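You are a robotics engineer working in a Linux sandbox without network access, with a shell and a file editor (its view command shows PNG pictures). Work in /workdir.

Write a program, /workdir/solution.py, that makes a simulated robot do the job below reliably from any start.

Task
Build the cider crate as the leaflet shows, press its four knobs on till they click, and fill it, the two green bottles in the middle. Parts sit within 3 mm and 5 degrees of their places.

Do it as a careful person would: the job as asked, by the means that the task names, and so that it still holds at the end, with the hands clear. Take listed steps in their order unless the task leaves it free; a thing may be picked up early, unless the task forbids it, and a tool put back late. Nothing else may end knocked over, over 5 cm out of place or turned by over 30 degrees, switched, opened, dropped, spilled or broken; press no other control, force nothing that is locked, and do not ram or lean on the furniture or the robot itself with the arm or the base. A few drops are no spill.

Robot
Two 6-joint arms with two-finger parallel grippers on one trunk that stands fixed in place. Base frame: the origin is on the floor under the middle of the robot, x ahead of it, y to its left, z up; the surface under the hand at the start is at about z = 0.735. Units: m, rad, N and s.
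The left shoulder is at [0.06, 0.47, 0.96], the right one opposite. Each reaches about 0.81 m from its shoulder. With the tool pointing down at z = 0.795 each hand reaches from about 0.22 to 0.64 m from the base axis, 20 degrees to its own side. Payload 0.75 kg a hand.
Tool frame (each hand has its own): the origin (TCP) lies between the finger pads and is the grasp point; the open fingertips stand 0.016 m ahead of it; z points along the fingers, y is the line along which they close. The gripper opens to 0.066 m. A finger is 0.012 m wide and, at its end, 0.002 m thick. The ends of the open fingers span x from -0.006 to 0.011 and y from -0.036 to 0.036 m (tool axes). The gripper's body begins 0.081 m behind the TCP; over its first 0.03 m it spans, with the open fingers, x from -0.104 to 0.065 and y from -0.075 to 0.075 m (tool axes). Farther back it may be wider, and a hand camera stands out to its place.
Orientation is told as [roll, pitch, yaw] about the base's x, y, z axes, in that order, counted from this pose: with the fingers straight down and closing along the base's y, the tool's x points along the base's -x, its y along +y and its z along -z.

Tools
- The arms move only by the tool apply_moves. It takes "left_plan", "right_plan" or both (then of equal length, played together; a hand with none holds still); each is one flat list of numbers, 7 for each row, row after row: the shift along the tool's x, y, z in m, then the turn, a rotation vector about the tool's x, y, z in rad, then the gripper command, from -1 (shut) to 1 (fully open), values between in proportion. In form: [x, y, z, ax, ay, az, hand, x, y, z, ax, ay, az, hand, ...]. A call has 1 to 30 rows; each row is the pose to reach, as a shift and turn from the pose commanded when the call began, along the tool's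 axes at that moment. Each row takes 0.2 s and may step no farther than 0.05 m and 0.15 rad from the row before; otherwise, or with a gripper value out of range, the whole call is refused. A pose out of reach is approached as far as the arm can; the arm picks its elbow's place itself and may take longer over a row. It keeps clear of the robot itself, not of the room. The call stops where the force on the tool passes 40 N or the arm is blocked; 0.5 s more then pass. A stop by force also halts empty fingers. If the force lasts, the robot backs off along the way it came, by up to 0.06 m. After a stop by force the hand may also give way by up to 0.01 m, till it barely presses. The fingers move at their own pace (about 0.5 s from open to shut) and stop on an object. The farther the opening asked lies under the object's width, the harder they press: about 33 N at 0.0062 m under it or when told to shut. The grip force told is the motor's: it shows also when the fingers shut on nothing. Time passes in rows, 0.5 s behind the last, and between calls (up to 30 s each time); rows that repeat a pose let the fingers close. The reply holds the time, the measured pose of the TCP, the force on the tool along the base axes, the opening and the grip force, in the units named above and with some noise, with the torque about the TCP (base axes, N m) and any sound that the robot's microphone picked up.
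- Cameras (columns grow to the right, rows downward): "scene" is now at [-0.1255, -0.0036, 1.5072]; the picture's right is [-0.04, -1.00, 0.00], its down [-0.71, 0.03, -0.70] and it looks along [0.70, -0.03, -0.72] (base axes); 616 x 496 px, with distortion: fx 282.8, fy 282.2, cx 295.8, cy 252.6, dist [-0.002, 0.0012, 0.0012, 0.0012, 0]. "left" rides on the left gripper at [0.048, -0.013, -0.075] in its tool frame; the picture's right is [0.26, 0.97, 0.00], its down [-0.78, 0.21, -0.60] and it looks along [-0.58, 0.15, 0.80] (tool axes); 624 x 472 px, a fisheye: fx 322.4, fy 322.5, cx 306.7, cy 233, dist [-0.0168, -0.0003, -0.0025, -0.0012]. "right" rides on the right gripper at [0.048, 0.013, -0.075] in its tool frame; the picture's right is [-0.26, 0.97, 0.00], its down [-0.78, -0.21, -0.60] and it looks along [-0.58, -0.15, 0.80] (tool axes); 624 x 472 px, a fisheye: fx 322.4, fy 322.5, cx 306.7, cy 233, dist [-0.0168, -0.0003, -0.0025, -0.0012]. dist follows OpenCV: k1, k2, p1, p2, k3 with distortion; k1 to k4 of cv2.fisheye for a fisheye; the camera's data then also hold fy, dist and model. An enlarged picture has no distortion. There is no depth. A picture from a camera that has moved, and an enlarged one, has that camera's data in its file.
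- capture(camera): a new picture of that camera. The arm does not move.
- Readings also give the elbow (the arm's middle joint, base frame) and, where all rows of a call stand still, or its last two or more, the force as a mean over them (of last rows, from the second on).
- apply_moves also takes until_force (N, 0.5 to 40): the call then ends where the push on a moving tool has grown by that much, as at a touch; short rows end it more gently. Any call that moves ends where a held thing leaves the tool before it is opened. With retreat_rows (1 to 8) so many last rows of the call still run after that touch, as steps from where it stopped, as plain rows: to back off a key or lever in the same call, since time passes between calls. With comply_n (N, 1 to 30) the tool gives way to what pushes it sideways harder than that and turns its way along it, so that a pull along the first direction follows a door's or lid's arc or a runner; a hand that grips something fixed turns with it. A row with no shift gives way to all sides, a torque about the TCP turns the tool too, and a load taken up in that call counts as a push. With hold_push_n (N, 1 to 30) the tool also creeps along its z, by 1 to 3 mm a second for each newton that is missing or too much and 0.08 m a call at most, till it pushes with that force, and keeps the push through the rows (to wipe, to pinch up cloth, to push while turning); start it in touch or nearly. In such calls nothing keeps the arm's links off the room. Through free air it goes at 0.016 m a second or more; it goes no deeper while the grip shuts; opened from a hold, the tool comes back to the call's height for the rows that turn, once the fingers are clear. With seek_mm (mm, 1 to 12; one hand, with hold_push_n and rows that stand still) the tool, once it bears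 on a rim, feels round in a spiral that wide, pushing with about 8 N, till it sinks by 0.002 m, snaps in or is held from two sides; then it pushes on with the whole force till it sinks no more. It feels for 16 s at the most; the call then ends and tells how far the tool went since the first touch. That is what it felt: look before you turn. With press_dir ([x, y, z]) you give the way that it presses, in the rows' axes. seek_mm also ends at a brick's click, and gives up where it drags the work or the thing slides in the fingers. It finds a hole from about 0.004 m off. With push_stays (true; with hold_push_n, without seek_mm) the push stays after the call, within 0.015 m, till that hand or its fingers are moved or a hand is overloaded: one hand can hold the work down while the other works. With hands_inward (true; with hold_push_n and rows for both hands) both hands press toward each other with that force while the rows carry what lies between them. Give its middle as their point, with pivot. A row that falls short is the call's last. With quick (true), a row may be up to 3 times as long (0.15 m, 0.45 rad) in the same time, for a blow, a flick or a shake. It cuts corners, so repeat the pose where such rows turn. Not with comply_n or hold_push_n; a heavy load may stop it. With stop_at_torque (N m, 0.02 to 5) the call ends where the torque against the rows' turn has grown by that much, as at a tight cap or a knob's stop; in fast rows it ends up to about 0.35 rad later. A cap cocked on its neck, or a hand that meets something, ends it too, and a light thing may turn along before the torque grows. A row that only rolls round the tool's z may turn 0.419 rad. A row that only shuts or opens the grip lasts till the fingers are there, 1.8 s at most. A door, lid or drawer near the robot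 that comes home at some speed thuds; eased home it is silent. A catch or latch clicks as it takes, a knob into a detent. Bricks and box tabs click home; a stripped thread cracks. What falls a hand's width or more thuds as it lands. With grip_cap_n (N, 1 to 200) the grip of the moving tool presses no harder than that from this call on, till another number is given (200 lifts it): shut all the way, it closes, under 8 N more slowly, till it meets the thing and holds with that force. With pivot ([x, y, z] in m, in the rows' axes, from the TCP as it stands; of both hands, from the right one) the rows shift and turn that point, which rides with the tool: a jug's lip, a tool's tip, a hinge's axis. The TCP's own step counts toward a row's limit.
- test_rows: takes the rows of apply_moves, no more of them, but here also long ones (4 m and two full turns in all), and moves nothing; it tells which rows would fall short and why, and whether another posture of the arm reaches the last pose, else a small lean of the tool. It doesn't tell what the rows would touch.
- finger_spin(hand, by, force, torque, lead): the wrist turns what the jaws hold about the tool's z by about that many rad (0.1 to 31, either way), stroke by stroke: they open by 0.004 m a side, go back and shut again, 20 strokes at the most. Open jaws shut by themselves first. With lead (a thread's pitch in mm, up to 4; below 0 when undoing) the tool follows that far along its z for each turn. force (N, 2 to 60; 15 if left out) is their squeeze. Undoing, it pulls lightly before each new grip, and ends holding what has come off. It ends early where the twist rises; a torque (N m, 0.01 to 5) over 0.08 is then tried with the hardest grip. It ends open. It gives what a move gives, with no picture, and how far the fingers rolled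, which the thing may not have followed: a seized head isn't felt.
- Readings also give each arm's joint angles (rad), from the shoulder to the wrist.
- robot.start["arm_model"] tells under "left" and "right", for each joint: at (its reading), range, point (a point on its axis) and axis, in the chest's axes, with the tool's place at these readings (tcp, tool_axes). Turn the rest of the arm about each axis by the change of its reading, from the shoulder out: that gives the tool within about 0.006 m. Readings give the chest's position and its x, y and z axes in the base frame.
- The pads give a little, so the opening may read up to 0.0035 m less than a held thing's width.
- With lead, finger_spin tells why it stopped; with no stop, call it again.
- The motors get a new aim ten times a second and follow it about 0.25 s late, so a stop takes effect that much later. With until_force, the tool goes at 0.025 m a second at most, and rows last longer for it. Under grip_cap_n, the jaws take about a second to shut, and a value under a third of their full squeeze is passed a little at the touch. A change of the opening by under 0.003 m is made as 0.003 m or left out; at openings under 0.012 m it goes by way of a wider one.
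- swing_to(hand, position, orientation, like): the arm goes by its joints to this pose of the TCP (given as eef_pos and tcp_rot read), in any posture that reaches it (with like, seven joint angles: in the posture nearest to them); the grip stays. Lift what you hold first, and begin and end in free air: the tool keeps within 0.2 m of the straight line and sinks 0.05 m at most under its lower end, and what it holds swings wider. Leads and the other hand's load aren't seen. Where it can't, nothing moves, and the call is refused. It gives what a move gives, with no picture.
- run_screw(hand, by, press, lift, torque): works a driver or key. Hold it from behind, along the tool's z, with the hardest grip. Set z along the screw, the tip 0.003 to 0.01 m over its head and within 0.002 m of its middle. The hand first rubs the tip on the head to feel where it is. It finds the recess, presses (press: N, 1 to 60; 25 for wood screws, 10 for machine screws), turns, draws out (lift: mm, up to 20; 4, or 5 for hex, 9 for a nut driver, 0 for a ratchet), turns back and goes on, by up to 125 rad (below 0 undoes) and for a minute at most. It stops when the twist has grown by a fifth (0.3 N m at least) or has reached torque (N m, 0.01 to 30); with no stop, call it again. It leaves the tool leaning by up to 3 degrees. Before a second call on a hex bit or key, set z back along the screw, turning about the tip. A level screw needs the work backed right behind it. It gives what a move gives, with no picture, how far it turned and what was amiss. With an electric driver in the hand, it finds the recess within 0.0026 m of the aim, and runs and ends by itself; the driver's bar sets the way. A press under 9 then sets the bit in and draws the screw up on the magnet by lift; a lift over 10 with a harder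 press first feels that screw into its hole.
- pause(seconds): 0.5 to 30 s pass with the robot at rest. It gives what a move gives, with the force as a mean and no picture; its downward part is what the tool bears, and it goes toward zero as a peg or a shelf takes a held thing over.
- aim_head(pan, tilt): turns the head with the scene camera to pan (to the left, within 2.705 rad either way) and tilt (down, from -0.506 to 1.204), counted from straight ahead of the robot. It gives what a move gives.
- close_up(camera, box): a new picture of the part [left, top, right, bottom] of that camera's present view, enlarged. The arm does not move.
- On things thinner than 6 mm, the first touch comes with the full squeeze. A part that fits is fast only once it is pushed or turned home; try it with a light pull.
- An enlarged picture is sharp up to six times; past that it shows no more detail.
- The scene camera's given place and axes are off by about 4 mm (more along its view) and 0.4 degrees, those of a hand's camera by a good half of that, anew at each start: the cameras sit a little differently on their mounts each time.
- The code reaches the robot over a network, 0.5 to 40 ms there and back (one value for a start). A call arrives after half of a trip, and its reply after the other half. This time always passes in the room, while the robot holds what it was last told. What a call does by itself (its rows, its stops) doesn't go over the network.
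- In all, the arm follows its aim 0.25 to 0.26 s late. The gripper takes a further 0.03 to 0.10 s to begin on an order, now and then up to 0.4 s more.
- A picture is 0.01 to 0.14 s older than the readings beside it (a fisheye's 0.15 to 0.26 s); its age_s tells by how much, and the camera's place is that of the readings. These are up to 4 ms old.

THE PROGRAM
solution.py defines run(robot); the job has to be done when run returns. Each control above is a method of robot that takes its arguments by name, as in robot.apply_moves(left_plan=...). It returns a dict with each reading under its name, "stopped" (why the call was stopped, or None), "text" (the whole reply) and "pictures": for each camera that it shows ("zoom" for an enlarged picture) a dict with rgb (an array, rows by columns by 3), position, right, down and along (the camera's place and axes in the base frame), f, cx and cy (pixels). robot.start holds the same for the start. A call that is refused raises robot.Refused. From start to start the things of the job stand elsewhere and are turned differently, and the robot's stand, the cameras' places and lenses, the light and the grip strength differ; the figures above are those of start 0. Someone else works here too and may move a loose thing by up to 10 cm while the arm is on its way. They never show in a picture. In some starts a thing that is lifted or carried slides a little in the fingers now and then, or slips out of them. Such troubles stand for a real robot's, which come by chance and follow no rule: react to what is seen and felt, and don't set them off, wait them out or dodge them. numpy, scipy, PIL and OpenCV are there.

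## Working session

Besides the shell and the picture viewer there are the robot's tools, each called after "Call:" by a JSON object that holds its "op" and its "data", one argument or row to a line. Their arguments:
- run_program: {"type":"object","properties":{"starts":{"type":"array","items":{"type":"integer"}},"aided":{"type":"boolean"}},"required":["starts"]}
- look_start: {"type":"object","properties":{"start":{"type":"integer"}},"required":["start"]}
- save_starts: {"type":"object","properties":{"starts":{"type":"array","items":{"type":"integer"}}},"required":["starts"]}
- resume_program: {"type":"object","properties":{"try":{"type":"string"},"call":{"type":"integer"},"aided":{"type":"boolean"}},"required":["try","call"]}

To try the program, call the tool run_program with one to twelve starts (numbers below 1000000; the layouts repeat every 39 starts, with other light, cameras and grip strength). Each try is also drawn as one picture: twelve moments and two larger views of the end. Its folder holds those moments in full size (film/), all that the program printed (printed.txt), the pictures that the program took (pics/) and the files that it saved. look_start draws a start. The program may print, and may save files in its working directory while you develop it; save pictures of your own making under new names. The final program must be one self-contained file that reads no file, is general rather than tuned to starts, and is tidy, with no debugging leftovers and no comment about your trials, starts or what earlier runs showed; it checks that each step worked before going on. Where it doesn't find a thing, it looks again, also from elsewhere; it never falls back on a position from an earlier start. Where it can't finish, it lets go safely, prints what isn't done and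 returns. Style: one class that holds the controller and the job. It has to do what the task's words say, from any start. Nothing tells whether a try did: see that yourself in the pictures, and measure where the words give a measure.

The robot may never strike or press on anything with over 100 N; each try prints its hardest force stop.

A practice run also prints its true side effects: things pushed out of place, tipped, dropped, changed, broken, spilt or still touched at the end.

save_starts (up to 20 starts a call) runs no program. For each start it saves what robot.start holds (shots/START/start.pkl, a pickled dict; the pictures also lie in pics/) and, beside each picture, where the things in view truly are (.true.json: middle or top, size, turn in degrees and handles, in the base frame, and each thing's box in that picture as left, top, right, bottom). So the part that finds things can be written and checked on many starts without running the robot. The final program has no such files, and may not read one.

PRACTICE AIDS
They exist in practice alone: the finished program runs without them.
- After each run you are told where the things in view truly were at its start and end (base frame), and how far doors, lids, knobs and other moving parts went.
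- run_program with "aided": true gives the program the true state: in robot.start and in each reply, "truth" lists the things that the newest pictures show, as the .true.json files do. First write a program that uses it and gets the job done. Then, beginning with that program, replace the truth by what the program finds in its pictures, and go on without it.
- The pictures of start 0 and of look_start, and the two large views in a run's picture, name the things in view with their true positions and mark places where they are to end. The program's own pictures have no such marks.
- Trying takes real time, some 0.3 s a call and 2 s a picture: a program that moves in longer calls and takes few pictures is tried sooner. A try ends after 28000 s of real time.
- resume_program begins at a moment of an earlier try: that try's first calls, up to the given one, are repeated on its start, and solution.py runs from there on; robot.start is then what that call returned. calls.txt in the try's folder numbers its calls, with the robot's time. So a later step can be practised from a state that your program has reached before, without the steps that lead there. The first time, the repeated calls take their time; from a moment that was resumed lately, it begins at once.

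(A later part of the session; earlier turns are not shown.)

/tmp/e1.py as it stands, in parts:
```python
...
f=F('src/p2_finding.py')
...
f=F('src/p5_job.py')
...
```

Call:
{"op": "run_program", "data": {
  "starts": [236,237,238,239,240,241,242,243,244,245,246,247]
}}

```text
start 236: the program ran to its end; ended at 1246 s after 836 calls; force stops 0; side effects: none; picture: runs/048_start236/film.png
truly, at the start (base frame, m): crate floor middle [0.491, -0.045, 0.785], turned -91.0 degrees; short slat middle [0.541, 0.12, 0.744], turned 2.0 degrees; long slat middle [0.288, 0.284, 0.744], turned -94.0 degrees; short slat middle [0.523, 0.198, 0.744], turned 4.0 degrees; long slat middle [0.366, 0.268, 0.744], turned -94.0 degrees; short slat middle [0.592, 0.27, 0.744], turned -5.0 degrees; long slat middle [0.304, -0.005, 0.744], turned -90.0 degrees; short slat middle [0.528, 0.358, 0.744], turned -25.0 degrees; long slat middle [0.348, -0.017, 0.744], turned -89.0 degrees; cross divider middle [0.34, -0.23, 0.773], turned 0.0 degrees; cross divider middle [0.34, -0.28, 0.773], turned 0.0 degrees; stubby cider bottle middle [0.497, -0.232, 0.82], turned -83.0 degrees; stubby apple juice bottle middle [0.484, -0.319, 0.82], turned 44.0 degrees; stubby cider bottle middle [0.374, -0.448, 0.82], turned -59.0 degrees; stubby cider bottle middle [0.597, -0.252, 0.82], turned 174.0 degrees; stubby apple juice bottle middle [0.57, -0.345, 0.82], turned -90.0 degrees
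truly, at the end (base frame, m): crate floor middle [0.332, 0.007, 0.785], turned -89.0 degrees; short slat middle [0.335, -0.103, 0.794], turned -179.0 degrees; long slat middle [0.409, 0.009, 0.812], turned 91.0 degrees; short slat middle [0.33, 0.117, 0.794], turned 1.0 degrees; long slat middle [0.256, 0.005, 0.776], turned -89.0 degrees; short slat middle [0.335, -0.103, 0.758], turned 1.0 degrees; long slat middle [0.409, 0.009, 0.776], turned -89.0 degrees; short slat middle [0.33, 0.117, 0.758], turned 1.0 degrees; long slat middle [0.256, 0.005, 0.812], turned -89.0 degrees; cross divider middle [0.332, -0.028, 0.779], turned 1.0 degrees; cross divider middle [0.331, 0.04, 0.779], turned 1.0 degrees; stubby cider bottle middle [0.365, 0.075, 0.834], turned 8.0 degrees; stubby apple juice bottle middle [0.367, 0.007, 0.834], turned 105.0 degrees; stubby cider bottle middle [0.297, 0.074, 0.834], turned -43.0 degrees; stubby cider bottle middle [0.369, -0.062, 0.834], turned -95.0 degrees; stubby apple juice bottle middle [0.299, 0.006, 0.834], turned -29.0 degrees
Looking anew: a long is not where it was
The crate is built, its knobs have clicked and it is filled.

start 237: the program ran to its end; ended at 1263 s after 853 calls; force stops 0; side effects: none; picture: runs/048_start237/film.png
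truly, at the start (base frame, m): crate floor middle [0.513, 0.0, 0.785], turned -89.0 degrees; short slat middle [0.552, 0.187, 0.744], turned -167.0 degrees; long slat middle [0.277, 0.298, 0.744], turned 86.0 degrees; short slat middle [0.512, 0.258, 0.744], turned -1.0 degrees; long slat middle [0.392, 0.437, 0.744], turned -86.0 degrees; short slat middle [0.54, 0.314, 0.744], turned -3.0 degrees; long slat middle [0.273, -0.009, 0.744], turned -80.0 degrees; short slat middle [0.573, 0.451, 0.744], turned -75.0 degrees; long slat middle [0.342, 0.009, 0.744], turned -86.0 degrees; cross divider middle [0.34, -0.18, 0.773], turned 0.0 degrees; cross divider middle [0.34, -0.23, 0.773], turned 0.0 degrees; stubby cider bottle middle [0.493, -0.189, 0.82], turned -104.0 degrees; stubby apple juice bottle middle [0.46, -0.28, 0.82], turned -118.0 degrees; stubby cider bottle middle [0.448, -0.373, 0.82], turned -153.0 degrees; stubby cider bottle middle [0.595, -0.205, 0.82], turned 40.0 degrees; stubby apple juice bottle middle [0.609, -0.294, 0.82], turned -165.0 degrees
truly, at the end (base frame, m): crate floor middle [0.373, 0.016, 0.785], turned 0.0 degrees; short slat middle [0.483, 0.017, 0.794], turned 90.0 degrees; long slat middle [0.373, 0.092, 0.812], turned -180.0 degrees; short slat middle [0.483, 0.016, 0.758], turned 90.0 degrees; long slat middle [0.373, 0.092, 0.776], turned 1.0 degrees; short slat middle [0.263, 0.016, 0.794], turned -90.0 degrees; long slat middle [0.373, -0.06, 0.776], turned -180.0 degrees; short slat middle [0.263, 0.015, 0.758], turned -90.0 degrees; long slat middle [0.373, -0.061, 0.812], turned -180.0 degrees; cross divider middle [0.339, 0.015, 0.779], turned 90.0 degrees; cross divider middle [0.407, 0.016, 0.779],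 turned 91.0 degrees; stubby cider bottle middle [0.305, 0.05, 0.834], turned -43.0 degrees; stubby apple juice bottle middle [0.372, 0.049, 0.834], turned -42.0 degrees; stubby cider bottle middle [0.442, -0.018, 0.834], turned -168.0 degrees; stubby cider bottle middle [0.305, -0.018, 0.834], turned 12.0 degrees; stubby apple juice bottle middle [0.373, -0.018, 0.834], turned -164.0 degrees
Looking anew: a bottle is not where it was
The crate is built, its knobs have clicked and it is filled.

start 238: the program ran to its end; ended at 1383 s after 923 calls; force stops 0; side effects: none; picture: runs/048_start238/film.png
truly, at the start (base frame, m): crate floor middle [0.514, 0.166, 0.785], turned -179.0 degrees; short slat middle [0.481, 0.034, 0.744], turned -178.0 degrees; long slat middle [0.275, 0.38, 0.744], turned -90.0 degrees; short slat middle [0.532, 0.344, 0.744], turned -1.0 degrees; long slat middle [0.325, 0.415, 0.744], turned -93.0 degrees; short slat middle [0.626, 0.508, 0.744], turned -81.0 degrees; long slat middle [0.281, 0.065, 0.744], turned -92.0 degrees; short slat middle [0.493, 0.577, 0.744], turned -40.0 degrees; long slat middle [0.34, 0.148, 0.744], turned -88.0 degrees; cross divider middle [0.34, -0.08, 0.773], turned 0.0 degrees; cross divider middle [0.34, -0.13, 0.773], turned 0.0 degrees; stubby cider bottle middle [0.478, -0.098, 0.82], turned -94.0 degrees; stubby apple juice bottle middle [0.488, -0.194, 0.82], turned -90.0 degrees; stubby cider bottle middle [0.421, -0.295, 0.82], turned -105.0 degrees; stubby cider bottle middle [0.608, -0.058, 0.82], turned -65.0 degrees; stubby apple juice bottle middle [0.678, -0.179, 0.82], turned 27.0 degrees
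truly, at the end (base frame, m): crate floor middle [0.362, 0.078, 0.785], turned 180.0 degrees; short slat middle [0.251, 0.078, 0.794], turned 90.0 degrees; long slat middle [0.361, 0.001, 0.812], turned 180.0 degrees; short slat middle [0.252, 0.079, 0.758], turned -90.0 degrees; long slat middle [0.362, 0.154, 0.812], turned 0.0 degrees; short slat middle [0.472, 0.077, 0.794], turned -90.0 degrees; long slat middle [0.362, 0.001, 0.776], turned 180.0 degrees; short slat middle [0.472, 0.077, 0.758], turned 90.0 degrees; long slat middle [0.363, 0.154, 0.776], turned 0.0 degrees; cross divider middle [0.396, 0.077, 0.779], turned 89.0 degrees; cross divider middle [0.328, 0.078, 0.779], turned 89.0 degrees; stubby cider bottle middle [0.429, 0.044, 0.834], turned -50.0 degrees; stubby apple juice bottle middle [0.361, 0.112, 0.834], turned -30.0 degrees; stubby cider bottle middle [0.295, 0.111, 0.834], turned -30.0 degrees; stubby cider bottle middle [0.292, 0.044, 0.834], turned -66.0 degrees; stubby apple juice bottle middle [0.362, 0.044, 0.834], turned 27.0 degrees
Looking anew: a long is not where it was
The crate is built, its knobs have clicked and it is filled.

start 239: the program ran to its end; ended at 1425 s after 944 calls; force stops 0; side effects: none; picture: runs/048_start239/film.png
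truly, at the start (base frame, m): crate floor middle [0.532, -0.004, 0.785], turned -92.0 degrees; short slat middle [0.564, 0.469, 0.744], turned -147.0 degrees; long slat middle [0.331, 0.321, 0.744], turned 88.0 degrees; short slat middle [0.561, 0.232, 0.744], turned -155.0 degrees; long slat middle [0.429, 0.271, 0.744], turned -87.0 degrees; short slat middle [0.569, 0.311, 0.744], turned -1.0 degrees; long slat middle [0.326, 0.023, 0.744], turned -94.0 degrees; short slat middle [0.577, 0.376, 0.744], turned 2.0 degrees; long slat middle [0.398, -0.004, 0.744], turned -88.0 degrees; cross divider middle [0.39, -0.18, 0.773], turned 0.0 degrees; cross divider middle [0.39, -0.23, 0.773], turned 0.0 degrees; stubby cider bottle middle [0.542, -0.192, 0.82], turned -80.0 degrees; stubby apple juice bottle middle [0.488, -0.303, 0.82], turned -76.0 degrees; stubby cider bottle middle [0.437, -0.401, 0.82], turned 150.0 degrees; stubby cider bottle middle [0.72, -0.282, 0.82], turned -63.0 degrees; stubby apple juice bottle middle [0.631, -0.232, 0.82], turned -79.0 degrees
truly, at the end (base frame, m): crate floor middle [0.511, -0.575, 0.785], turned -150.0 degrees; short slat middle [0.606, -0.52, 0.758], turned 120.0 degrees; long slat middle [0.472, -0.508, 0.812], turned 30.0 degrees; short slat middle [0.414, -0.629, 0.758], turned 120.0 degrees; long slat middle [0.549, -0.641, 0.812], turned -150.0 degrees; short slat middle [0.415, -0.629, 0.794], turned 120.0 degrees; long slat middle [0.548, -0.641, 0.776], turned -150.0 degrees; short slat middle [0.606, -0.519, 0.794], turned 120.0 degrees; long slat middle [0.473, -0.508, 0.776], turned -150.0 degrees; cross divider middle [0.481, -0.592, 0.779], turned -58.0 degrees; cross divider middle [0.54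, -0.558, 0.779], turned -61.0 degrees; stubby cider bottle middle [0.588, -0.571, 0.834], turned -48.0 degrees; stubby apple juice bottle middle [0.527, -0.604, 0.834], turned -46.0 degrees; stubby cider bottle middle [0.468, -0.638, 0.834], turned 45.0 degrees; stubby cider bottle middle [0.435, -0.58, 0.834], turned -63.0 degrees; stubby apple juice bottle middle [0.495, -0.546, 0.834], turned -156.0 degrees
Looking anew: a crate is too far off to be lifted
The crate is built, its knobs have clicked and it is filled.

start 240: the program ran to its end; ended at 1323 s after 866 calls; force stops 0; side effects: none; picture: runs/048_start240/film.png
truly, at the start (base frame, m): crate floor middle [0.511, 0.026, 0.785], turned -92.0 degrees; short slat middle [0.499, 0.211, 0.744], turned 177.0 degrees; long slat middle [0.263, 0.292, 0.744], turned -91.0 degrees; short slat middle [0.566, 0.311, 0.744], turned -4.0 degrees; long slat middle [0.332, 0.286, 0.744], turned -101.0 degrees; short slat middle [0.632, 0.46, 0.744], turned 1.0 degrees; long slat middle [0.273, -0.023, 0.744], turned -88.0 degrees; short slat middle [0.477, 0.391, 0.744], turned -168.0 degrees; long slat middle [0.35, -0.012, 0.744], turned -105.0 degrees; cross divider middle [0.34, -0.18, 0.773], turned 0.0 degrees; cross divider middle [0.34, -0.23, 0.773], turned 0.0 degrees; stubby cider bottle middle [0.483, -0.207, 0.82], turned -83.0 degrees; stubby apple juice bottle middle [0.489, -0.295, 0.82], turned -91.0 degrees; stubby cider bottle middle [0.498, -0.414, 0.82], turned 50.0 degrees; stubby cider bottle middle [0.585, -0.186, 0.82], turned -92.0 degrees; stubby apple juice bottle middle [0.715, -0.292, 0.82], turned -56.0 degrees
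truly, at the end (base frame, m): crate floor middle [0.441, -0.626, 0.785], turned 1.0 degrees; short slat middle [0.552, -0.625, 0.758], turned 91.0 degrees; long slat middle [0.442, -0.702, 0.812], turned -179.0 degrees; short slat middle [0.331, -0.626, 0.758], turned -89.0 degrees; long slat middle [0.44, -0.549, 0.812], turned -179.0 degrees; short slat middle [0.331, -0.626, 0.794], turned 91.0 degrees; long slat middle [0.44, -0.549, 0.776], turned -179.0 degrees; short slat middle [0.551, -0.624, 0.794], turned -89.0 degrees; long slat middle [0.441, -0.702, 0.776], turned -179.0 degrees; cross divider middle [0.475, -0.626, 0.779], turned -90.0 degrees; cross divider middle [0.407, -0.626, 0.779], turned -89.0 degrees; stubby cider bottle middle [0.508, -0.658, 0.834], turned 158.0 degrees; stubby apple juice bottle middle [0.441, -0.659, 0.834], turned 179.0 degrees; stubby cider bottle middle [0.509, -0.59, 0.834], turned -55.0 degrees; stubby cider bottle middle [0.372, -0.592, 0.834], turned 165.0 degrees; stubby apple juice bottle middle [0.441, -0.592, 0.834], turned -147.0 degrees
Looking anew: a crate is not where it was
The crate is built, its knobs have clicked and it is filled.

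start 241: the program ran to its end; ended at 1312 s after 869 calls; force stops 0; side effects: none; picture: runs/048_start241/film.png
truly, at the start (base frame, m): crate floor middle [0.527, 0.132, 0.785], turned -94.0 degrees; short slat middle [0.523, 0.308, 0.744], turned -6.0 degrees; long slat middle [0.295, 0.48, 0.744], turned -79.0 degrees; short slat middle [0.525, 0.37, 0.744], turned -1.0 degrees; long slat middle [0.367, 0.448, 0.744], turned -86.0 degrees; short slat middle [0.541, 0.454, 0.744], turned -9.0 degrees; long slat middle [0.295, 0.206, 0.744], turned -97.0 degrees; short slat middle [0.69, 0.534, 0.744], turned 162.0 degrees; long slat middle [0.36, 0.155, 0.744], turned -88.0 degrees; cross divider middle [0.34, -0.08, 0.773], turned 0.0 degrees; cross divider middle [0.34, -0.13, 0.773], turned 0.0 degrees; stubby cider bottle middle [0.48, -0.102, 0.82], turned -67.0 degrees; stubby apple juice bottle middle [0.494, -0.202, 0.82], turned -77.0 degrees; stubby cider bottle middle [0.49, -0.296, 0.82], turned -88.0 degrees; stubby cider bottle middle [0.594, -0.1, 0.82], turned -95.0 degrees; stubby apple juice bottle middle [0.587, -0.195, 0.82], turned -86.0 degrees
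truly, at the end (base frame, m): crate floor middle [0.367, 0.08, 0.785], turned 0.0 degrees; short slat middle [0.257, 0.08, 0.758], turned -90.0 degrees; long slat middle [0.368, 0.004, 0.812], turned -180.0 degrees; short slat middle [0.477, 0.081, 0.758], turned 90.0 degrees; long slat middle [0.367, 0.004, 0.776], turned 0.0 degrees; short slat middle [0.257, 0.08, 0.794], turned -90.0 degrees; long slat middle [0.368, 0.156, 0.812], turned 0.0 degrees; short slat middle [0.478, 0.08, 0.794], turned 90.0 degrees; long slat middle [0.368, 0.157, 0.776], turned 0.0 degrees; cross divider middle [0.334, 0.08, 0.779], turned 91.0 degrees; cross divider middle [0.402, 0.08, 0.779], turned 91.0 degrees; stubby cider bottle middle [0.437, 0.115, 0.834], turned 114.0 degrees; stubby apple juice bottle middle [0.368, 0.114, 0.834], turned 104.0 degrees; stubby cider bottle middle [0.3, 0.113, 0.834], turned 2.0 degrees; stubby cider bottle middle [0.299, 0.045, 0.834], turned -108.0 degrees; stubby apple juice bottle middle [0.369, 0.047, 0.834], turned -86.0 degrees
Looking anew: a long is not where it was
Looking anew: a bottle is not where it was
The crate is built, its knobs have clicked and it is filled.

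start 242: the program ran to its end; ended at 1267 s after 900 calls; force stops 0; side effects: none; picture: runs/048_start242/film.png
truly, at the start (base frame, m): crate floor middle [0.45, 0.094, 0.785], turned -96.0 degrees; short slat middle [0.514, 0.304, 0.744], turned 178.0 degrees; long slat middle [0.287, 0.423, 0.744], turned -86.0 degrees; short slat middle [0.514, 0.359, 0.744], turned 2.0 degrees; long slat middle [0.354, 0.431, 0.744], turned -95.0 degrees; short slat middle [0.521, 0.443, 0.744], turned -14.0 degrees; long slat middle [0.305, 0.131, 0.744], turned -86.0 degrees; short slat middle [0.617, 0.558, 0.744], turned 32.0 degrees; long slat middle [0.25, 0.073, 0.744], turned -87.0 degrees; cross divider middle [0.34, -0.08, 0.773], turned 0.0 degrees; cross divider middle [0.34, -0.13, 0.773], turned 0.0 degrees; stubby cider bottle middle [0.539, -0.093, 0.82], turned -100.0 degrees; stubby apple juice bottle middle [0.48, -0.202, 0.82], turned -97.0 degrees; stubby cider bottle middle [0.481, -0.339, 0.82], turned -135.0 degrees; stubby cider bottle middle [0.65, -0.184, 0.82], turned -10.0 degrees; stubby apple juice bottle middle [0.57, -0.195, 0.82], turned -90.0 degrees
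truly, at the end (base frame, m): crate floor middle [0.379, 0.085, 0.785], turned 0.0 degrees; short slat middle [0.489, 0.086, 0.758], turned -89.0 degrees; long slat middle [0.38, 0.008, 0.812], turned -180.0 degrees; short slat middle [0.268, 0.084, 0.794], turned -90.0 degrees; long slat middle [0.378, 0.161, 0.812], turned 0.0 degrees; short slat middle [0.268, 0.084, 0.758], turned -90.0 degrees; long slat middle [0.379, 0.161, 0.776], turned 0.0 degrees; short slat middle [0.489, 0.086, 0.794], turned -89.0 degrees; long slat middle [0.379, 0.008, 0.776], turned -180.0 degrees; cross divider middle [0.345, 0.085, 0.779], turned 90.0 degrees; cross divider middle [0.413, 0.085, 0.779], turned 90.0 degrees; stubby cider bottle middle [0.31, 0.118, 0.834], turned -64.0 degrees; stubby apple juice bottle middle [0.378, 0.119, 0.834], turned 129.0 degrees; stubby cider bottle middle [0.448, 0.12, 0.834], turned -177.0 degrees; stubby cider bottle middle [0.312, 0.051, 0.834], turned -8.0 degrees; stubby apple juice bottle middle [0.381, 0.05, 0.834], turned -29.0 degrees
Looking anew: the fingers did not get down round a long
The crate is built, its knobs have clicked and it is filled.

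start 243: the program ran to its end; ended at 1323 s after 860 calls; force stops 0; side effects: none; picture: runs/048_start243/film.png
truly, at the start (base frame, m): crate floor middle [0.55, -0.05, 0.785], turned -90.0 degrees; short slat middle [0.529, 0.119, 0.744], turned 3.0 degrees; long slat middle [0.327, 0.244, 0.744], turned -91.0 degrees; short slat middle [0.58, 0.177, 0.744], turned 0.0 degrees; long slat middle [0.417, 0.296, 0.744], turned -108.0 degrees; short slat middle [0.6, 0.299, 0.744], turned 1.0 degrees; long slat middle [0.336, -0.026, 0.744], turned -92.0 degrees; short slat middle [0.641, 0.443, 0.744], turned 15.0 degrees; long slat middle [0.397, -0.017, 0.744], turned -86.0 degrees; cross divider middle [0.39, -0.23, 0.773], turned 0.0 degrees; cross divider middle [0.39, -0.28, 0.773], turned 0.0 degrees; stubby cider bottle middle [0.548, -0.233, 0.82], turned -113.0 degrees; stubby apple juice bottle middle [0.539, -0.32, 0.82], turned -79.0 degrees; stubby cider bottle middle [0.489, -0.478, 0.82], turned -64.0 degrees; stubby cider bottle middle [0.725, -0.346, 0.82], turned 107.0 degrees; stubby apple juice bottle middle [0.645, -0.238, 0.82], turned -77.0 degrees
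truly, at the end (base frame, m): crate floor middle [0.46, -0.671, 0.785], turned 179.0 degrees; short slat middle [0.351, -0.669, 0.758], turned -91.0 degrees; long slat middle [0.461, -0.595, 0.812], turned 179.0 degrees; short slat middle [0.571, -0.673, 0.758], turned 89.0 degrees; long slat middle [0.46, -0.748, 0.812], turned 179.0 degrees; short slat middle [0.571, -0.673, 0.794], turned 89.0 degrees; long slat middle [0.461, -0.595, 0.776], turned 179.0 degrees; short slat middle [0.35, -0.669, 0.794], turned 89.0 degrees; long slat middle [0.459, -0.747, 0.776], turned 179.0 degrees; cross divider middle [0.495, -0.672, 0.779], turned -91.0 degrees; cross divider middle [0.426, -0.671, 0.779], turned -91.0 degrees; stubby cider bottle middle [0.528, -0.707, 0.834], turned -173.0 degrees; stubby apple juice bottle middle [0.461, -0.705, 0.834], turned -167.0 degrees; stubby cider bottle middle [0.529, -0.638, 0.834], turned -170.0 degrees; stubby cider bottle middle [0.392, -0.637, 0.834], turned 31.0 degrees; stubby apple juice bottle middle [0.459, -0.638, 0.834], turned -168.0 degrees
The crate is built, its knobs have clicked and it is filled.

start 244: the program ran to its end; ended at 1275 s after 860 calls; force stops 0; side effects: none; picture: runs/048_start244/film.png
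truly, at the start (base frame, m): crate floor middle [0.547, 0.016, 0.785], turned -90.0 degrees; short slat middle [0.524, 0.22, 0.744], turned -11.0 degrees; long slat middle [0.278, 0.292, 0.744], turned -92.0 degrees; short slat middle [0.416, 0.051, 0.744], turned -86.0 degrees; long slat middle [0.342, 0.314, 0.744], turned -97.0 degrees; short slat middle [0.535, 0.295, 0.744], turned -6.0 degrees; long slat middle [0.294, 0.021, 0.744], turned -88.0 degrees; short slat middle [0.44, 0.484, 0.744], turned 167.0 degrees; long slat middle [0.353, 0.022, 0.744], turned -96.0 degrees; cross divider middle [0.34, -0.18, 0.773], turned 0.0 degrees; cross divider middle [0.34, -0.23, 0.773], turned 0.0 degrees; stubby cider bottle middle [0.468, -0.189, 0.82], turned 178.0 degrees; stubby apple juice bottle middle [0.493, -0.292, 0.82], turned -96.0 degrees; stubby cider bottle middle [0.452, -0.382, 0.82], turned -5.0 degrees; stubby cider bottle middle [0.577, -0.211, 0.82], turned -76.0 degrees; stubby apple juice bottle middle [0.729, -0.288, 0.82], turned -153.0 degrees
truly, at the end (base frame, m): crate floor middle [0.33, 0.024, 0.785], turned -90.0 degrees; short slat middle [0.33, 0.134, 0.758], turned 0.0 degrees; long slat middle [0.407, 0.024, 0.812], turned -90.0 degrees; short slat middle [0.331, -0.085, 0.758], turned 0.0 degrees; long slat middle [0.406, 0.024, 0.776], turned 90.0 degrees; short slat middle [0.331, 0.135, 0.794], turned 0.0 degrees; long slat middle [0.254, 0.024, 0.812], turned -90.0 degrees; short slat middle [0.33, -0.086, 0.794], turned 180.0 degrees; long slat middle [0.254, 0.024, 0.776], turned -90.0 degrees; cross divider middle [0.33, -0.009, 0.779], turned 0.0 degrees; cross divider middle [0.33, 0.058, 0.779], turned 1.0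 degrees; stubby cider bottle middle [0.297, 0.09, 0.834], turned -108.0 degrees; stubby apple juice bottle middle [0.365, 0.025, 0.834], turned -35.0 degrees; stubby cider bottle middle [0.364, -0.043, 0.834], turned 24.0 degrees; stubby cider bottle middle [0.297, -0.045, 0.834], turned -75.0 degrees; stubby apple juice bottle middle [0.297, 0.024, 0.834], turned -167.0 degrees
Looking anew: a long is not where it was
The crate is built, its knobs have clicked and it is filled.

start 245: the program ran to its end; ended at 1363 s after 919 calls; force stops 0; side effects: none; picture: runs/048_start245/film.png
truly, at the start (base frame, m): crate floor middle [0.523, 0.112, 0.785], turned -83.0 degrees; short slat middle [0.528, 0.294, 0.744], turned -8.0 degrees; long slat middle [0.307, 0.401, 0.744], turned -69.0 degrees; short slat middle [0.538, 0.361, 0.744], turned 3.0 degrees; long slat middle [0.396, 0.418, 0.744], turned 88.0 degrees; short slat middle [0.525, 0.42, 0.744], turned -9.0 degrees; long slat middle [0.279, 0.09, 0.744], turned -88.0 degrees; short slat middle [0.611, 0.531, 0.744], turned -156.0 degrees; long slat middle [0.366, 0.116, 0.744], turned -82.0 degrees; cross divider middle [0.34, -0.08, 0.773], turned 0.0 degrees; cross divider middle [0.34, -0.13, 0.773], turned 0.0 degrees; stubby cider bottle middle [0.52, -0.095, 0.82], turned -118.0 degrees; stubby apple juice bottle middle [0.471, -0.184, 0.82], turned -105.0 degrees; stubby cider bottle middle [0.435, -0.328, 0.82], turned -85.0 degrees; stubby cider bottle middle [0.708, -0.191, 0.82], turned -31.0 degrees; stubby apple juice bottle middle [0.584, -0.237, 0.82], turned 84.0 degrees
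truly, at the end (base frame, m): crate floor middle [0.366, 0.088, 0.785], turned -1.0 degrees; short slat middle [0.255, 0.09, 0.758], turned -91.0 degrees; long slat middle [0.364, 0.011, 0.812], turned -1.0 degrees; short slat middle [0.256, 0.09, 0.794], turned -91.0 degrees; long slat middle [0.364, 0.012, 0.776], turned 179.0 degrees; short slat middle [0.476, 0.085, 0.758], turned 89.0 degrees; long slat middle [0.367, 0.164, 0.776], turned -1.0 degrees; short slat middle [0.476, 0.085, 0.794], turned 89.0 degrees; long slat middle [0.367, 0.164, 0.812], turned -1.0 degrees; cross divider middle [0.332, 0.088, 0.779], turned 89.0 degrees; cross divider middle [0.4, 0.087, 0.779], turned 86.0 degrees; stubby cider bottle middle [0.433, 0.05, 0.834], turned -148.0 degrees; stubby apple juice bottle middle [0.367, 0.12, 0.834], turned -46.0 degrees; stubby cider bottle middle [0.435, 0.121, 0.834], turned -86.0 degrees; stubby cider bottle middle [0.298, 0.054, 0.834], turned -32.0 degrees; stubby apple juice bottle middle [0.366, 0.052, 0.834], turned 143.0 degrees
Looking anew: the fingers did not get down round a bottle
The crate is built, its knobs have clicked and it is filled.

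start 246: the program ran to its end; ended at 1278 s after 864 calls; force stops 0; side effects: none; picture: runs/048_start246/film.png
truly, at the start (base frame, m): crate floor middle [0.475, 0.01, 0.785], turned -89.0 degrees; short slat middle [0.537, 0.194, 0.744], turned 13.0 degrees; long slat middle [0.297, 0.345, 0.744], turned -80.0 degrees; short slat middle [0.52, 0.256, 0.744], turned 0.0 degrees; long slat middle [0.373, 0.281, 0.744], turned -95.0 degrees; short slat middle [0.502, 0.322, 0.744], turned -3.0 degrees; long slat middle [0.286, 0.032, 0.744], turned -93.0 degrees; short slat middle [0.538, 0.401, 0.744], turned -8.0 degrees; long slat middle [0.348, 0.003, 0.744], turned -93.0 degrees; cross divider middle [0.34, -0.18, 0.773], turned 0.0 degrees; cross divider middle [0.34, -0.23, 0.773], turned 0.0 degrees; stubby cider bottle middle [0.502, -0.212, 0.82], turned -74.0 degrees; stubby apple juice bottle middle [0.486, -0.296, 0.82], turned -84.0 degrees; stubby cider bottle middle [0.369, -0.406, 0.82], turned 171.0 degrees; stubby cider bottle middle [0.681, -0.265, 0.82], turned 144.0 degrees; stubby apple juice bottle middle [0.59, -0.277, 0.82], turned -88.0 degrees
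truly, at the end (base frame, m): crate floor middle [0.368, 0.019, 0.785], turned 179.0 degrees; short slat middle [0.479, 0.018, 0.794], turned -91.0 degrees; long slat middle [0.369, 0.096, 0.812], turned 0.0 degrees; short slat middle [0.258, 0.021, 0.794], turned -91.0 degrees; long slat middle [0.369, 0.096, 0.776], turned -1.0 degrees; short slat middle [0.258, 0.021, 0.758], turned -90.0 degrees; long slat middle [0.367, -0.057, 0.776], turned 179.0 degrees; short slat middle [0.479, 0.018, 0.758], turned 89.0 degrees; long slat middle [0.367, -0.057, 0.812], turned 179.0 degrees; cross divider middle [0.402, 0.019, 0.779], turned 89.0 degrees; cross divider middle [0.335, 0.02, 0.779], turned 90.0 degrees; stubby cider bottle middle [0.3, 0.053, 0.834], turned -15.0 degrees; stubby apple juice bottle middle [0.368, 0.053, 0.834], turned -69.0 degrees; stubby cider bottle middle [0.436, -0.016, 0.834], turned 155.0 degrees; stubby cider bottle middle [0.299, -0.015, 0.834], turned 143.0 degrees; stubby apple juice bottle middle [0.368, -0.015, 0.834], turned -59.0 degrees
Looking anew: a crate is not where it was
Looking anew: the fingers did not get down round a bottle
The crate is built, its knobs have clicked and it is filled.

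start 247: the program ran to its end; ended at 1268 s after 850 calls; force stops 0; side effects: none; picture: runs/048_start247/film.png
truly, at the start (base frame, m): crate floor middle [0.524, 0.03, 0.785], turned -89.0 degrees; short slat middle [0.533, 0.264, 0.744], turned 144.0 degrees; long slat middle [0.255, 0.221, 0.744], turned 93.0 degrees; short slat middle [0.488, 0.462, 0.744], turned -177.0 degrees; long slat middle [0.317, 0.399, 0.744], turned -82.0 degrees; short slat middle [0.526, 0.364, 0.744], turned 8.0 degrees; long slat middle [0.309, 0.08, 0.744], turned -93.0 degrees; short slat middle [0.52, 0.418, 0.744], turned 0.0 degrees; long slat middle [0.372, 0.051, 0.744], turned -91.0 degrees; cross divider middle [0.34, -0.13, 0.773], turned 0.0 degrees; cross divider middle [0.34, -0.18, 0.773], turned 0.0 degrees; stubby cider bottle middle [0.524, -0.165, 0.82], turned 9.0 degrees; stubby apple juice bottle middle [0.496, -0.256, 0.82], turned -100.0 degrees; stubby cider bottle middle [0.48, -0.349, 0.82], turned -85.0 degrees; stubby cider bottle middle [0.606, -0.159, 0.82], turned -4.0 degrees; stubby apple juice bottle middle [0.69, -0.226, 0.82], turned -155.0 degrees
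truly, at the end (base frame, m): crate floor middle [0.509, -0.519, 0.785], turned -150.0 degrees; short slat middle [0.414, -0.576, 0.758], turned 120.0 degrees; long slat middle [0.548, -0.585, 0.812], turned 30.0 degrees; short slat middle [0.414, -0.576, 0.794], turned -60.0 degrees; long slat middle [0.469, -0.454, 0.812], turned -150.0 degrees; short slat middle [0.604, -0.464, 0.758], turned -60.0 degrees; long slat middle [0.47, -0.454, 0.776], turned -150.0 degrees; short slat middle [0.604, -0.463, 0.794], turned 120.0 degrees; long slat middle [0.547, -0.585, 0.776], turned -150.0 degrees; cross divider middle [0.479, -0.536, 0.779], turned -59.0 degrees; cross divider middle [0.538, -0.503, 0.779], turned -60.0 degrees; stubby cider bottle middle [0.55, -0.456, 0.834], turned -67.0 degrees; stubby apple juice bottle middle [0.526, -0.548, 0.834], turned 155.0 degrees; stubby cider bottle middle [0.585, -0.513, 0.834], turned -100.0 degrees; stubby cider bottle middle [0.434, -0.524, 0.834], turned 11.0 degrees; stubby apple juice bottle middle [0.49, -0.49, 0.834], turned 146.0 degrees
The crate is built, its knobs have clicked and it is filled.
```

View /workdir/runs/048_start243/film.png

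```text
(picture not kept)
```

```bash
cd /workdir; ls runs/048_start243 runs/048_start243/film; ls runs/048_start243/pics | wc -l; cat runs/048_start243/printed.txt; tail -3 runs/048_start243/calls.txt | cut -c1-200; df -h /workdir | tail -1
```

```text
runs/048_start243:
calls.txt
film
film.png
pics
printed.txt
solution.py

runs/048_start243/film:
00_0s.png
01_66s.png
02_109s.png
03_152s.png
04_216s.png
05_302s.png
06_465s.png
07_642s.png
08_838s.png
09_981s.png
10_1149s.png
11_1323s.png
318
The crate is built, its knobs have clicked and it is filled.
858 1317.6 s capture
859 1317.7 s close_up
860 1322.7 s apply_moves
/dev/vda        252G   38G   44G  47% /
```

```bash
cd /workdir && cat > dev/t28.py <<'E'
"measure the printed true end places (typed in, mm and degrees) against the crate's sites"
import sys,numpy as np
def rot(a): return np.array([[np.cos(a),-np.sin(a)],[np.sin(a),np.cos(a)]])
for line in open(sys.argv[1]):
    n,rest=line.split(':'); I=[x.split() for x in rest.split(';')]; I=[(x[0],np.array(x[1:3],float),float(x[3]),float(x[4])) for x in I]
    c0,a=I[0][1],np.radians(I[0][3]); R=rot(a); P=[];Q=[]
    def site(k,p):
        s=np.sign(p)
        return np.array({'s':(s[0]*110,0),'l':(0,s[1]*76),'d':(s[0]*34,0),'b':(s[0]*68,s[1]*34),'g':(0,s[1]*34)}[k],float)
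    raw=max(np.linalg.norm((p-c0)@R-site(k,(p-c0)@R)) for k,p,z,y in I[1:])
    for k,p,z,y in I[1:]:
        if k in 'sl': P.append((p-c0)@R); Q.append(site(k,P[-1]))
    P=np.array(P);Q=np.array(Q); A=np.zeros((16,3)); A[0::2,0]=1;A[1::2,1]=1;A[0::2,2]=-Q[:,1];A[1::2,2]=Q[:,0]
    x=np.linalg.solve(A.T@A/.45**2+np.diag([1/.3**2,1/.3**2,1/.005**2]),A.T@(P-Q).ravel()/.45**2); x=np.clip(x,[-.5,-.5,-.0087],[.5,.5,.0087])
    c0=c0+R@x[:2]; a+=x[2]; R=rot(a); E={k:[] for k in 'sldbg'}; Y={k:[] for k in 'sld'}; S=set()
    for k,p,z,y in I[1:]:
        q=(p-c0)@R; s=site(k,q); E[k].append(np.linalg.norm(q-s)); S.add((k,*s,z))
        assert z in {'s':(758,794),'l':(776,812),'d':(779,),'b':(834,),'g':(834,)}[k],(n,k,z)
        if k in Y: Y[k].append(abs((y-np.degrees(a)-(k!='l')*90+90)%180-90))
    print(n,'distinct sites',len(S),'| slats %.1f mm %.1f deg | dividers %.1f mm %.1f deg | bottles %.1f mm | worst by the rounded crate pose %.1f'%(max(E['s']+E['l']),max(Y['s']+Y['l']),max(E['d']),max(Y['d']),max(E['b']+E['g']),raw))
E
cat > dev/end048.txt <<'E'
236:c 332 7 785 -89;s 335 -103 794 -179;l 409 9 812 91;s 330 117 794 1;l 256 5 776 -89;s 335 -103 758 1;l 409 9 776 -89;s 330 117 758 1;l 256 5 812 -89;d 332 -28 779 1;d 331 40 779 1;b 365 75 834 0;g 367 7 834 0;b 297 74 834 0;b 369 -62 834 0;g 299 6 834 0
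237:c 373 16 785 0;s 483 17 794 90;l 373 92 812 -180;s 483 16 758 90;l 373 92 776 1;s 263 16 794 -90;l 373 -60 776 -180;s 263 15 758 -90;l 373 -61 812 -180;d 339 15 779 90;d 407 16 779 91;b 305 50 834 0;g 372 49 834 0;b 442 -18 834 0;b 305 -18 834 0;g 373 -18 834 0
238:c 362 78 785 180;s 251 78 794 90;l 361 1 812 180;s 252 79 758 -90;l 362 154 812 0;s 472 77 794 -90;l 362 1 776 180;s 472 77 758 90;l 363 154 776 0;d 396 77 779 89;d 328 78 779 89;b 429 44 834 0;g 361 112 834 0;b 295 111 834 0;b 292 44 834 0;g 362 44 834 0
239:c 511 -575 785 -150;s 606 -520 758 120;l 472 -508 812 30;s 414 -629 758 120;l 549 -641 812 -150;s 415 -629 794 120;l 548 -641 776 -150;s 606 -519 794 120;l 473 -508 776 -150;d 481 -592 779 -58;d 540 -558 779 -61;b 588 -571 834 0;g 527 -604 834 0;b 468 -638 834 0;b 435 -580 834 0;g 495 -546 834 0
240:c 441 -626 785 1;s 552 -625 758 91;l 442 -702 812 -179;s 331 -626 758 -89;l 440 -549 812 -179;s 331 -626 794 91;l 440 -549 776 -179;s 551 -624 794 -89;l 441 -702 776 -179;d 475 -626 779 -90;d 407 -626 779 -89;b 508 -658 834 0;g 441 -659 834 0;b 509 -590 834 0;b 372 -592 834 0;g 441 -592 834 0
241:c 367 80 785 0;s 257 80 758 -90;l 368 4 812 -180;s 477 81 758 90;l 367 4 776 0;s 257 80 794 -90;l 368 156 812 0;s 478 80 794 90;l 368 157 776 0;d 334 80 779 91;d 402 80 779 91;b 437 115 834 0;g 368 114 834 0;b 300 113 834 0;b 299 45 834 0;g 369 47 834 0
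242:c 379 85 785 0;s 489 86 758 -89;l 380 8 812 -180;s 268 84 794 -90;l 378 161 812 0;s 268 84 758 -90;l 379 161 776 0;s 489 86 794 -89;l 379 8 776 -180;d 345 85 779 90;d 413 85 779 90;b 310 118 834 0;g 378 119 834 0;b 448 120 834 0;b 312 51 834 0;g 381 50 834 0
243:c 460 -671 785 179;s 351 -669 758 -91;l 461 -595 812 179;s 571 -673 758 89;l 460 -748 812 179;s 571 -673 794 89;l 461 -595 776 179;s 350 -669 794 89;l 459 -747 776 179;d 495 -672 779 -91;d 426 -671 779 -91;b 528 -707 834 0;g 461 -705 834 0;b 529 -638 834 0;b 392 -637 834 0;g 459 -638 834 0
244:c 330 24 785 -90;s 330 134 758 0;l 407 24 812 -90;s 331 -85 758 0;l 406 24 776 90;s 331 135 794 0;l 254 24 812 -90;s 330 -86 794 180;l 254 24 776 -90;d 330 -9 779 0;d 330 58 779 1;b 297 90 834 0;g 365 25 834 0;b 364 -43 834 0;b 297 -45 834 0;g 297 24 834 0
245:c 366 88 785 -1;s 255 90 758 -91;l 364 11 812 -1;s 256 90 794 -91;l 364 12 776 179;s 476 85 758 89;l 367 164 776 -1;s 476 85 794 89;l 367 164 812 -1;d 332 88 779 89;d 400 87 779 86;b 433 50 834 0;g 367 120 834 0;b 435 121 834 0;b 298 54 834 0;g 366 52 834 0
246:c 368 19 785 179;s 479 18 794 -91;l 369 96 812 0;s 258 21 794 -91;l 369 96 776 -1;s 258 21 758 -90;l 367 -57 776 179;s 479 18 758 89;l 367 -57 812 179;d 402 19 779 89;d 335 20 779 90;b 300 53 834 0;g 368 53 834 0;b 436 -16 834 0;b 299 -15 834 0;g 368 -15 834 0
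247:c 509 -519 785 -150;s 414 -576 758 120;l 548 -585 812 30;s 414 -576 794 -60;l 469 -454 812 -150;s 604 -464 758 -60;l 470 -454 776 -150;s 604 -463 794 120;l 547 -585 776 -150;d 479 -536 779 -59;d 538 -503 779 -60;b 550 -456 834 0;g 526 -548 834 0;b 585 -513 834 0;b 434 -524 834 0;g 490 -490 834 0
E
python dev/t28.py dev/end048.txt
python - <<'E'
import glob,cv2,numpy as np
tiles=[]
for n in range(236,248):
    d=f'/workdir/runs/048_start{n}'
    fs=sorted(glob.glob(d+'/pics/*zoom*.png'),key=lambda f:int(f.split('/')[-1].split('_')[0]))
    im=cv2.imread(fs[-1]); im=cv2.resize(im,(440,354)); cv2.putText(im,str(n),(5,22),0,.8,(0,255,255),2); tiles.append(im)
cv2.imwrite('/workdir/v/end048.png',np.vstack([np.hstack(tiles[k:k+4]) for k in (0,4,8)]))
E
```

```text
236 distinct sites 15 | slats 0.7 mm 0.3 deg | dividers 1.6 mm 0.3 deg | bottles 2.1 mm | worst by the rounded crate pose 2.4
237 distinct sites 15 | slats 0.9 mm 0.8 deg | dividers 0.8 mm 0.8 deg | bottles 1.3 mm | worst by the rounded crate pose 1.4
238 distinct sites 15 | slats 1.0 mm 0.3 deg | dividers 0.5 mm 0.7 deg | bottles 1.7 mm | worst by the rounded crate pose 2.0
239 distinct sites 15 | slats 1.2 mm 0.2 deg | dividers 0.5 mm 2.2 deg | bottles 1.6 mm | worst by the rounded crate pose 2.0
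240 distinct sites 15 | slats 1.1 mm 0.5 deg | dividers 0.8 mm 0.5 deg | bottles 1.6 mm | worst by the rounded crate pose 1.9
241 distinct sites 15 | slats 1.0 mm 0.0 deg | dividers 0.6 mm 1.0 deg | bottles 1.8 mm | worst by the rounded crate pose 2.2
242 distinct sites 15 | slats 1.0 mm 0.6 deg | dividers 0.5 mm 0.4 deg | bottles 2.1 mm | worst by the rounded crate pose 2.2
243 distinct sites 15 | slats 1.2 mm 0.1 deg | dividers 0.7 mm 0.1 deg | bottles 2.1 mm | worst by the rounded crate pose 1.9
244 distinct sites 15 | slats 1.1 mm 0.0 deg | dividers 0.9 mm 1.0 deg | bottles 2.3 mm | worst by the rounded crate pose 2.2
245 distinct sites 15 | slats 0.7 mm 0.2 deg | dividers 0.5 mm 2.8 deg | bottles 2.3 mm | worst by the rounded crate pose 2.8
246 distinct sites 15 | slats 0.8 mm 0.8 deg | dividers 0.8 mm 0.8 deg | bottles 1.5 mm | worst by the rounded crate pose 1.4
247 distinct sites 15 | slats 1.2 mm 0.5 deg | dividers 0.9 mm 0.5 deg | bottles 1.6 mm | worst by the rounded crate pose 2.2
```

View /workdir/v/end048.png

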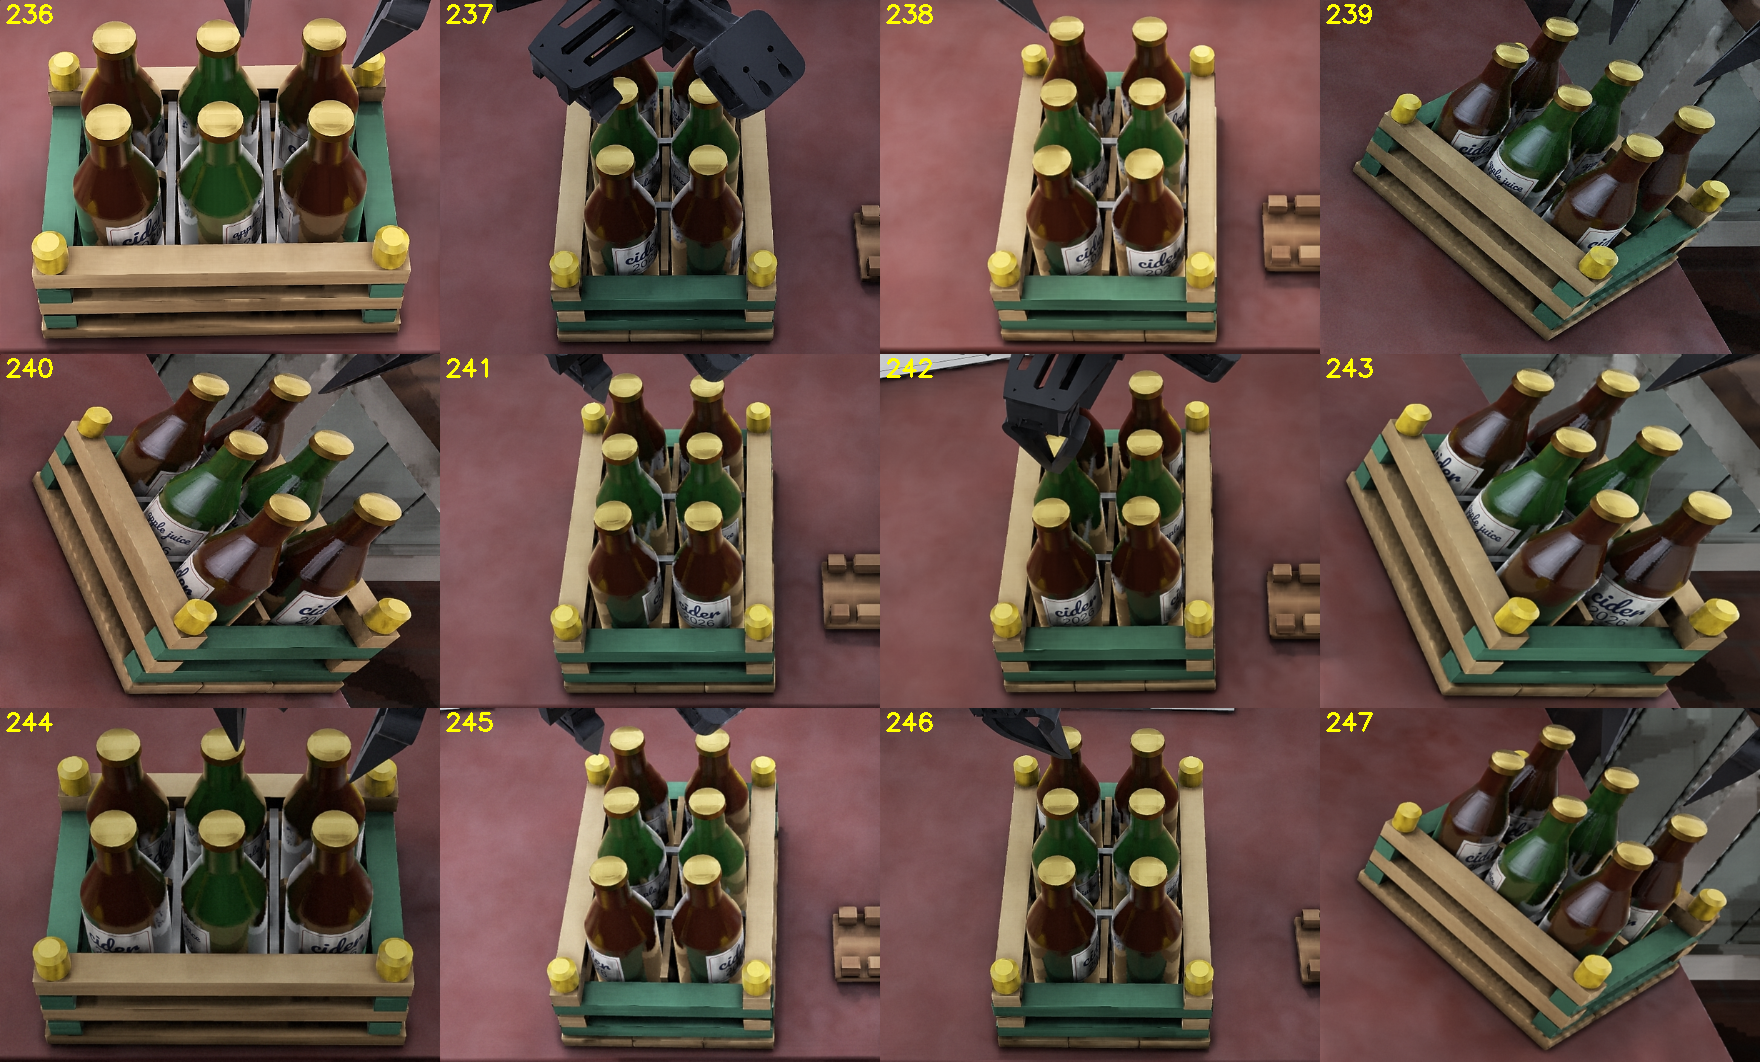

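```bash
cd /workdir; cp solution.py dev/final_048.py; grep -c "left the tool" runs/04[234]_*/printed.txt | grep -v ":0" | tr '\n' ' '
```

```text
runs/042_start201/printed.txt:1 runs/042_start207/printed.txt:1 runs/042_start208/printed.txt:2 runs/043_start212/printed.txt:1 runs/043_start215/printed.txt:2 runs/043_start218/printed.txt:1 runs/043_start219/printed.txt:2 runs/043_start220/printed.txt:1 runs/044_start227/printed.txt:1 runs/044_start229/printed.txt:1 runs/044_start231/printed.txt:2 runs/044_start233/printed.txt:1 runs/044_start234/printed.txt:2 
```

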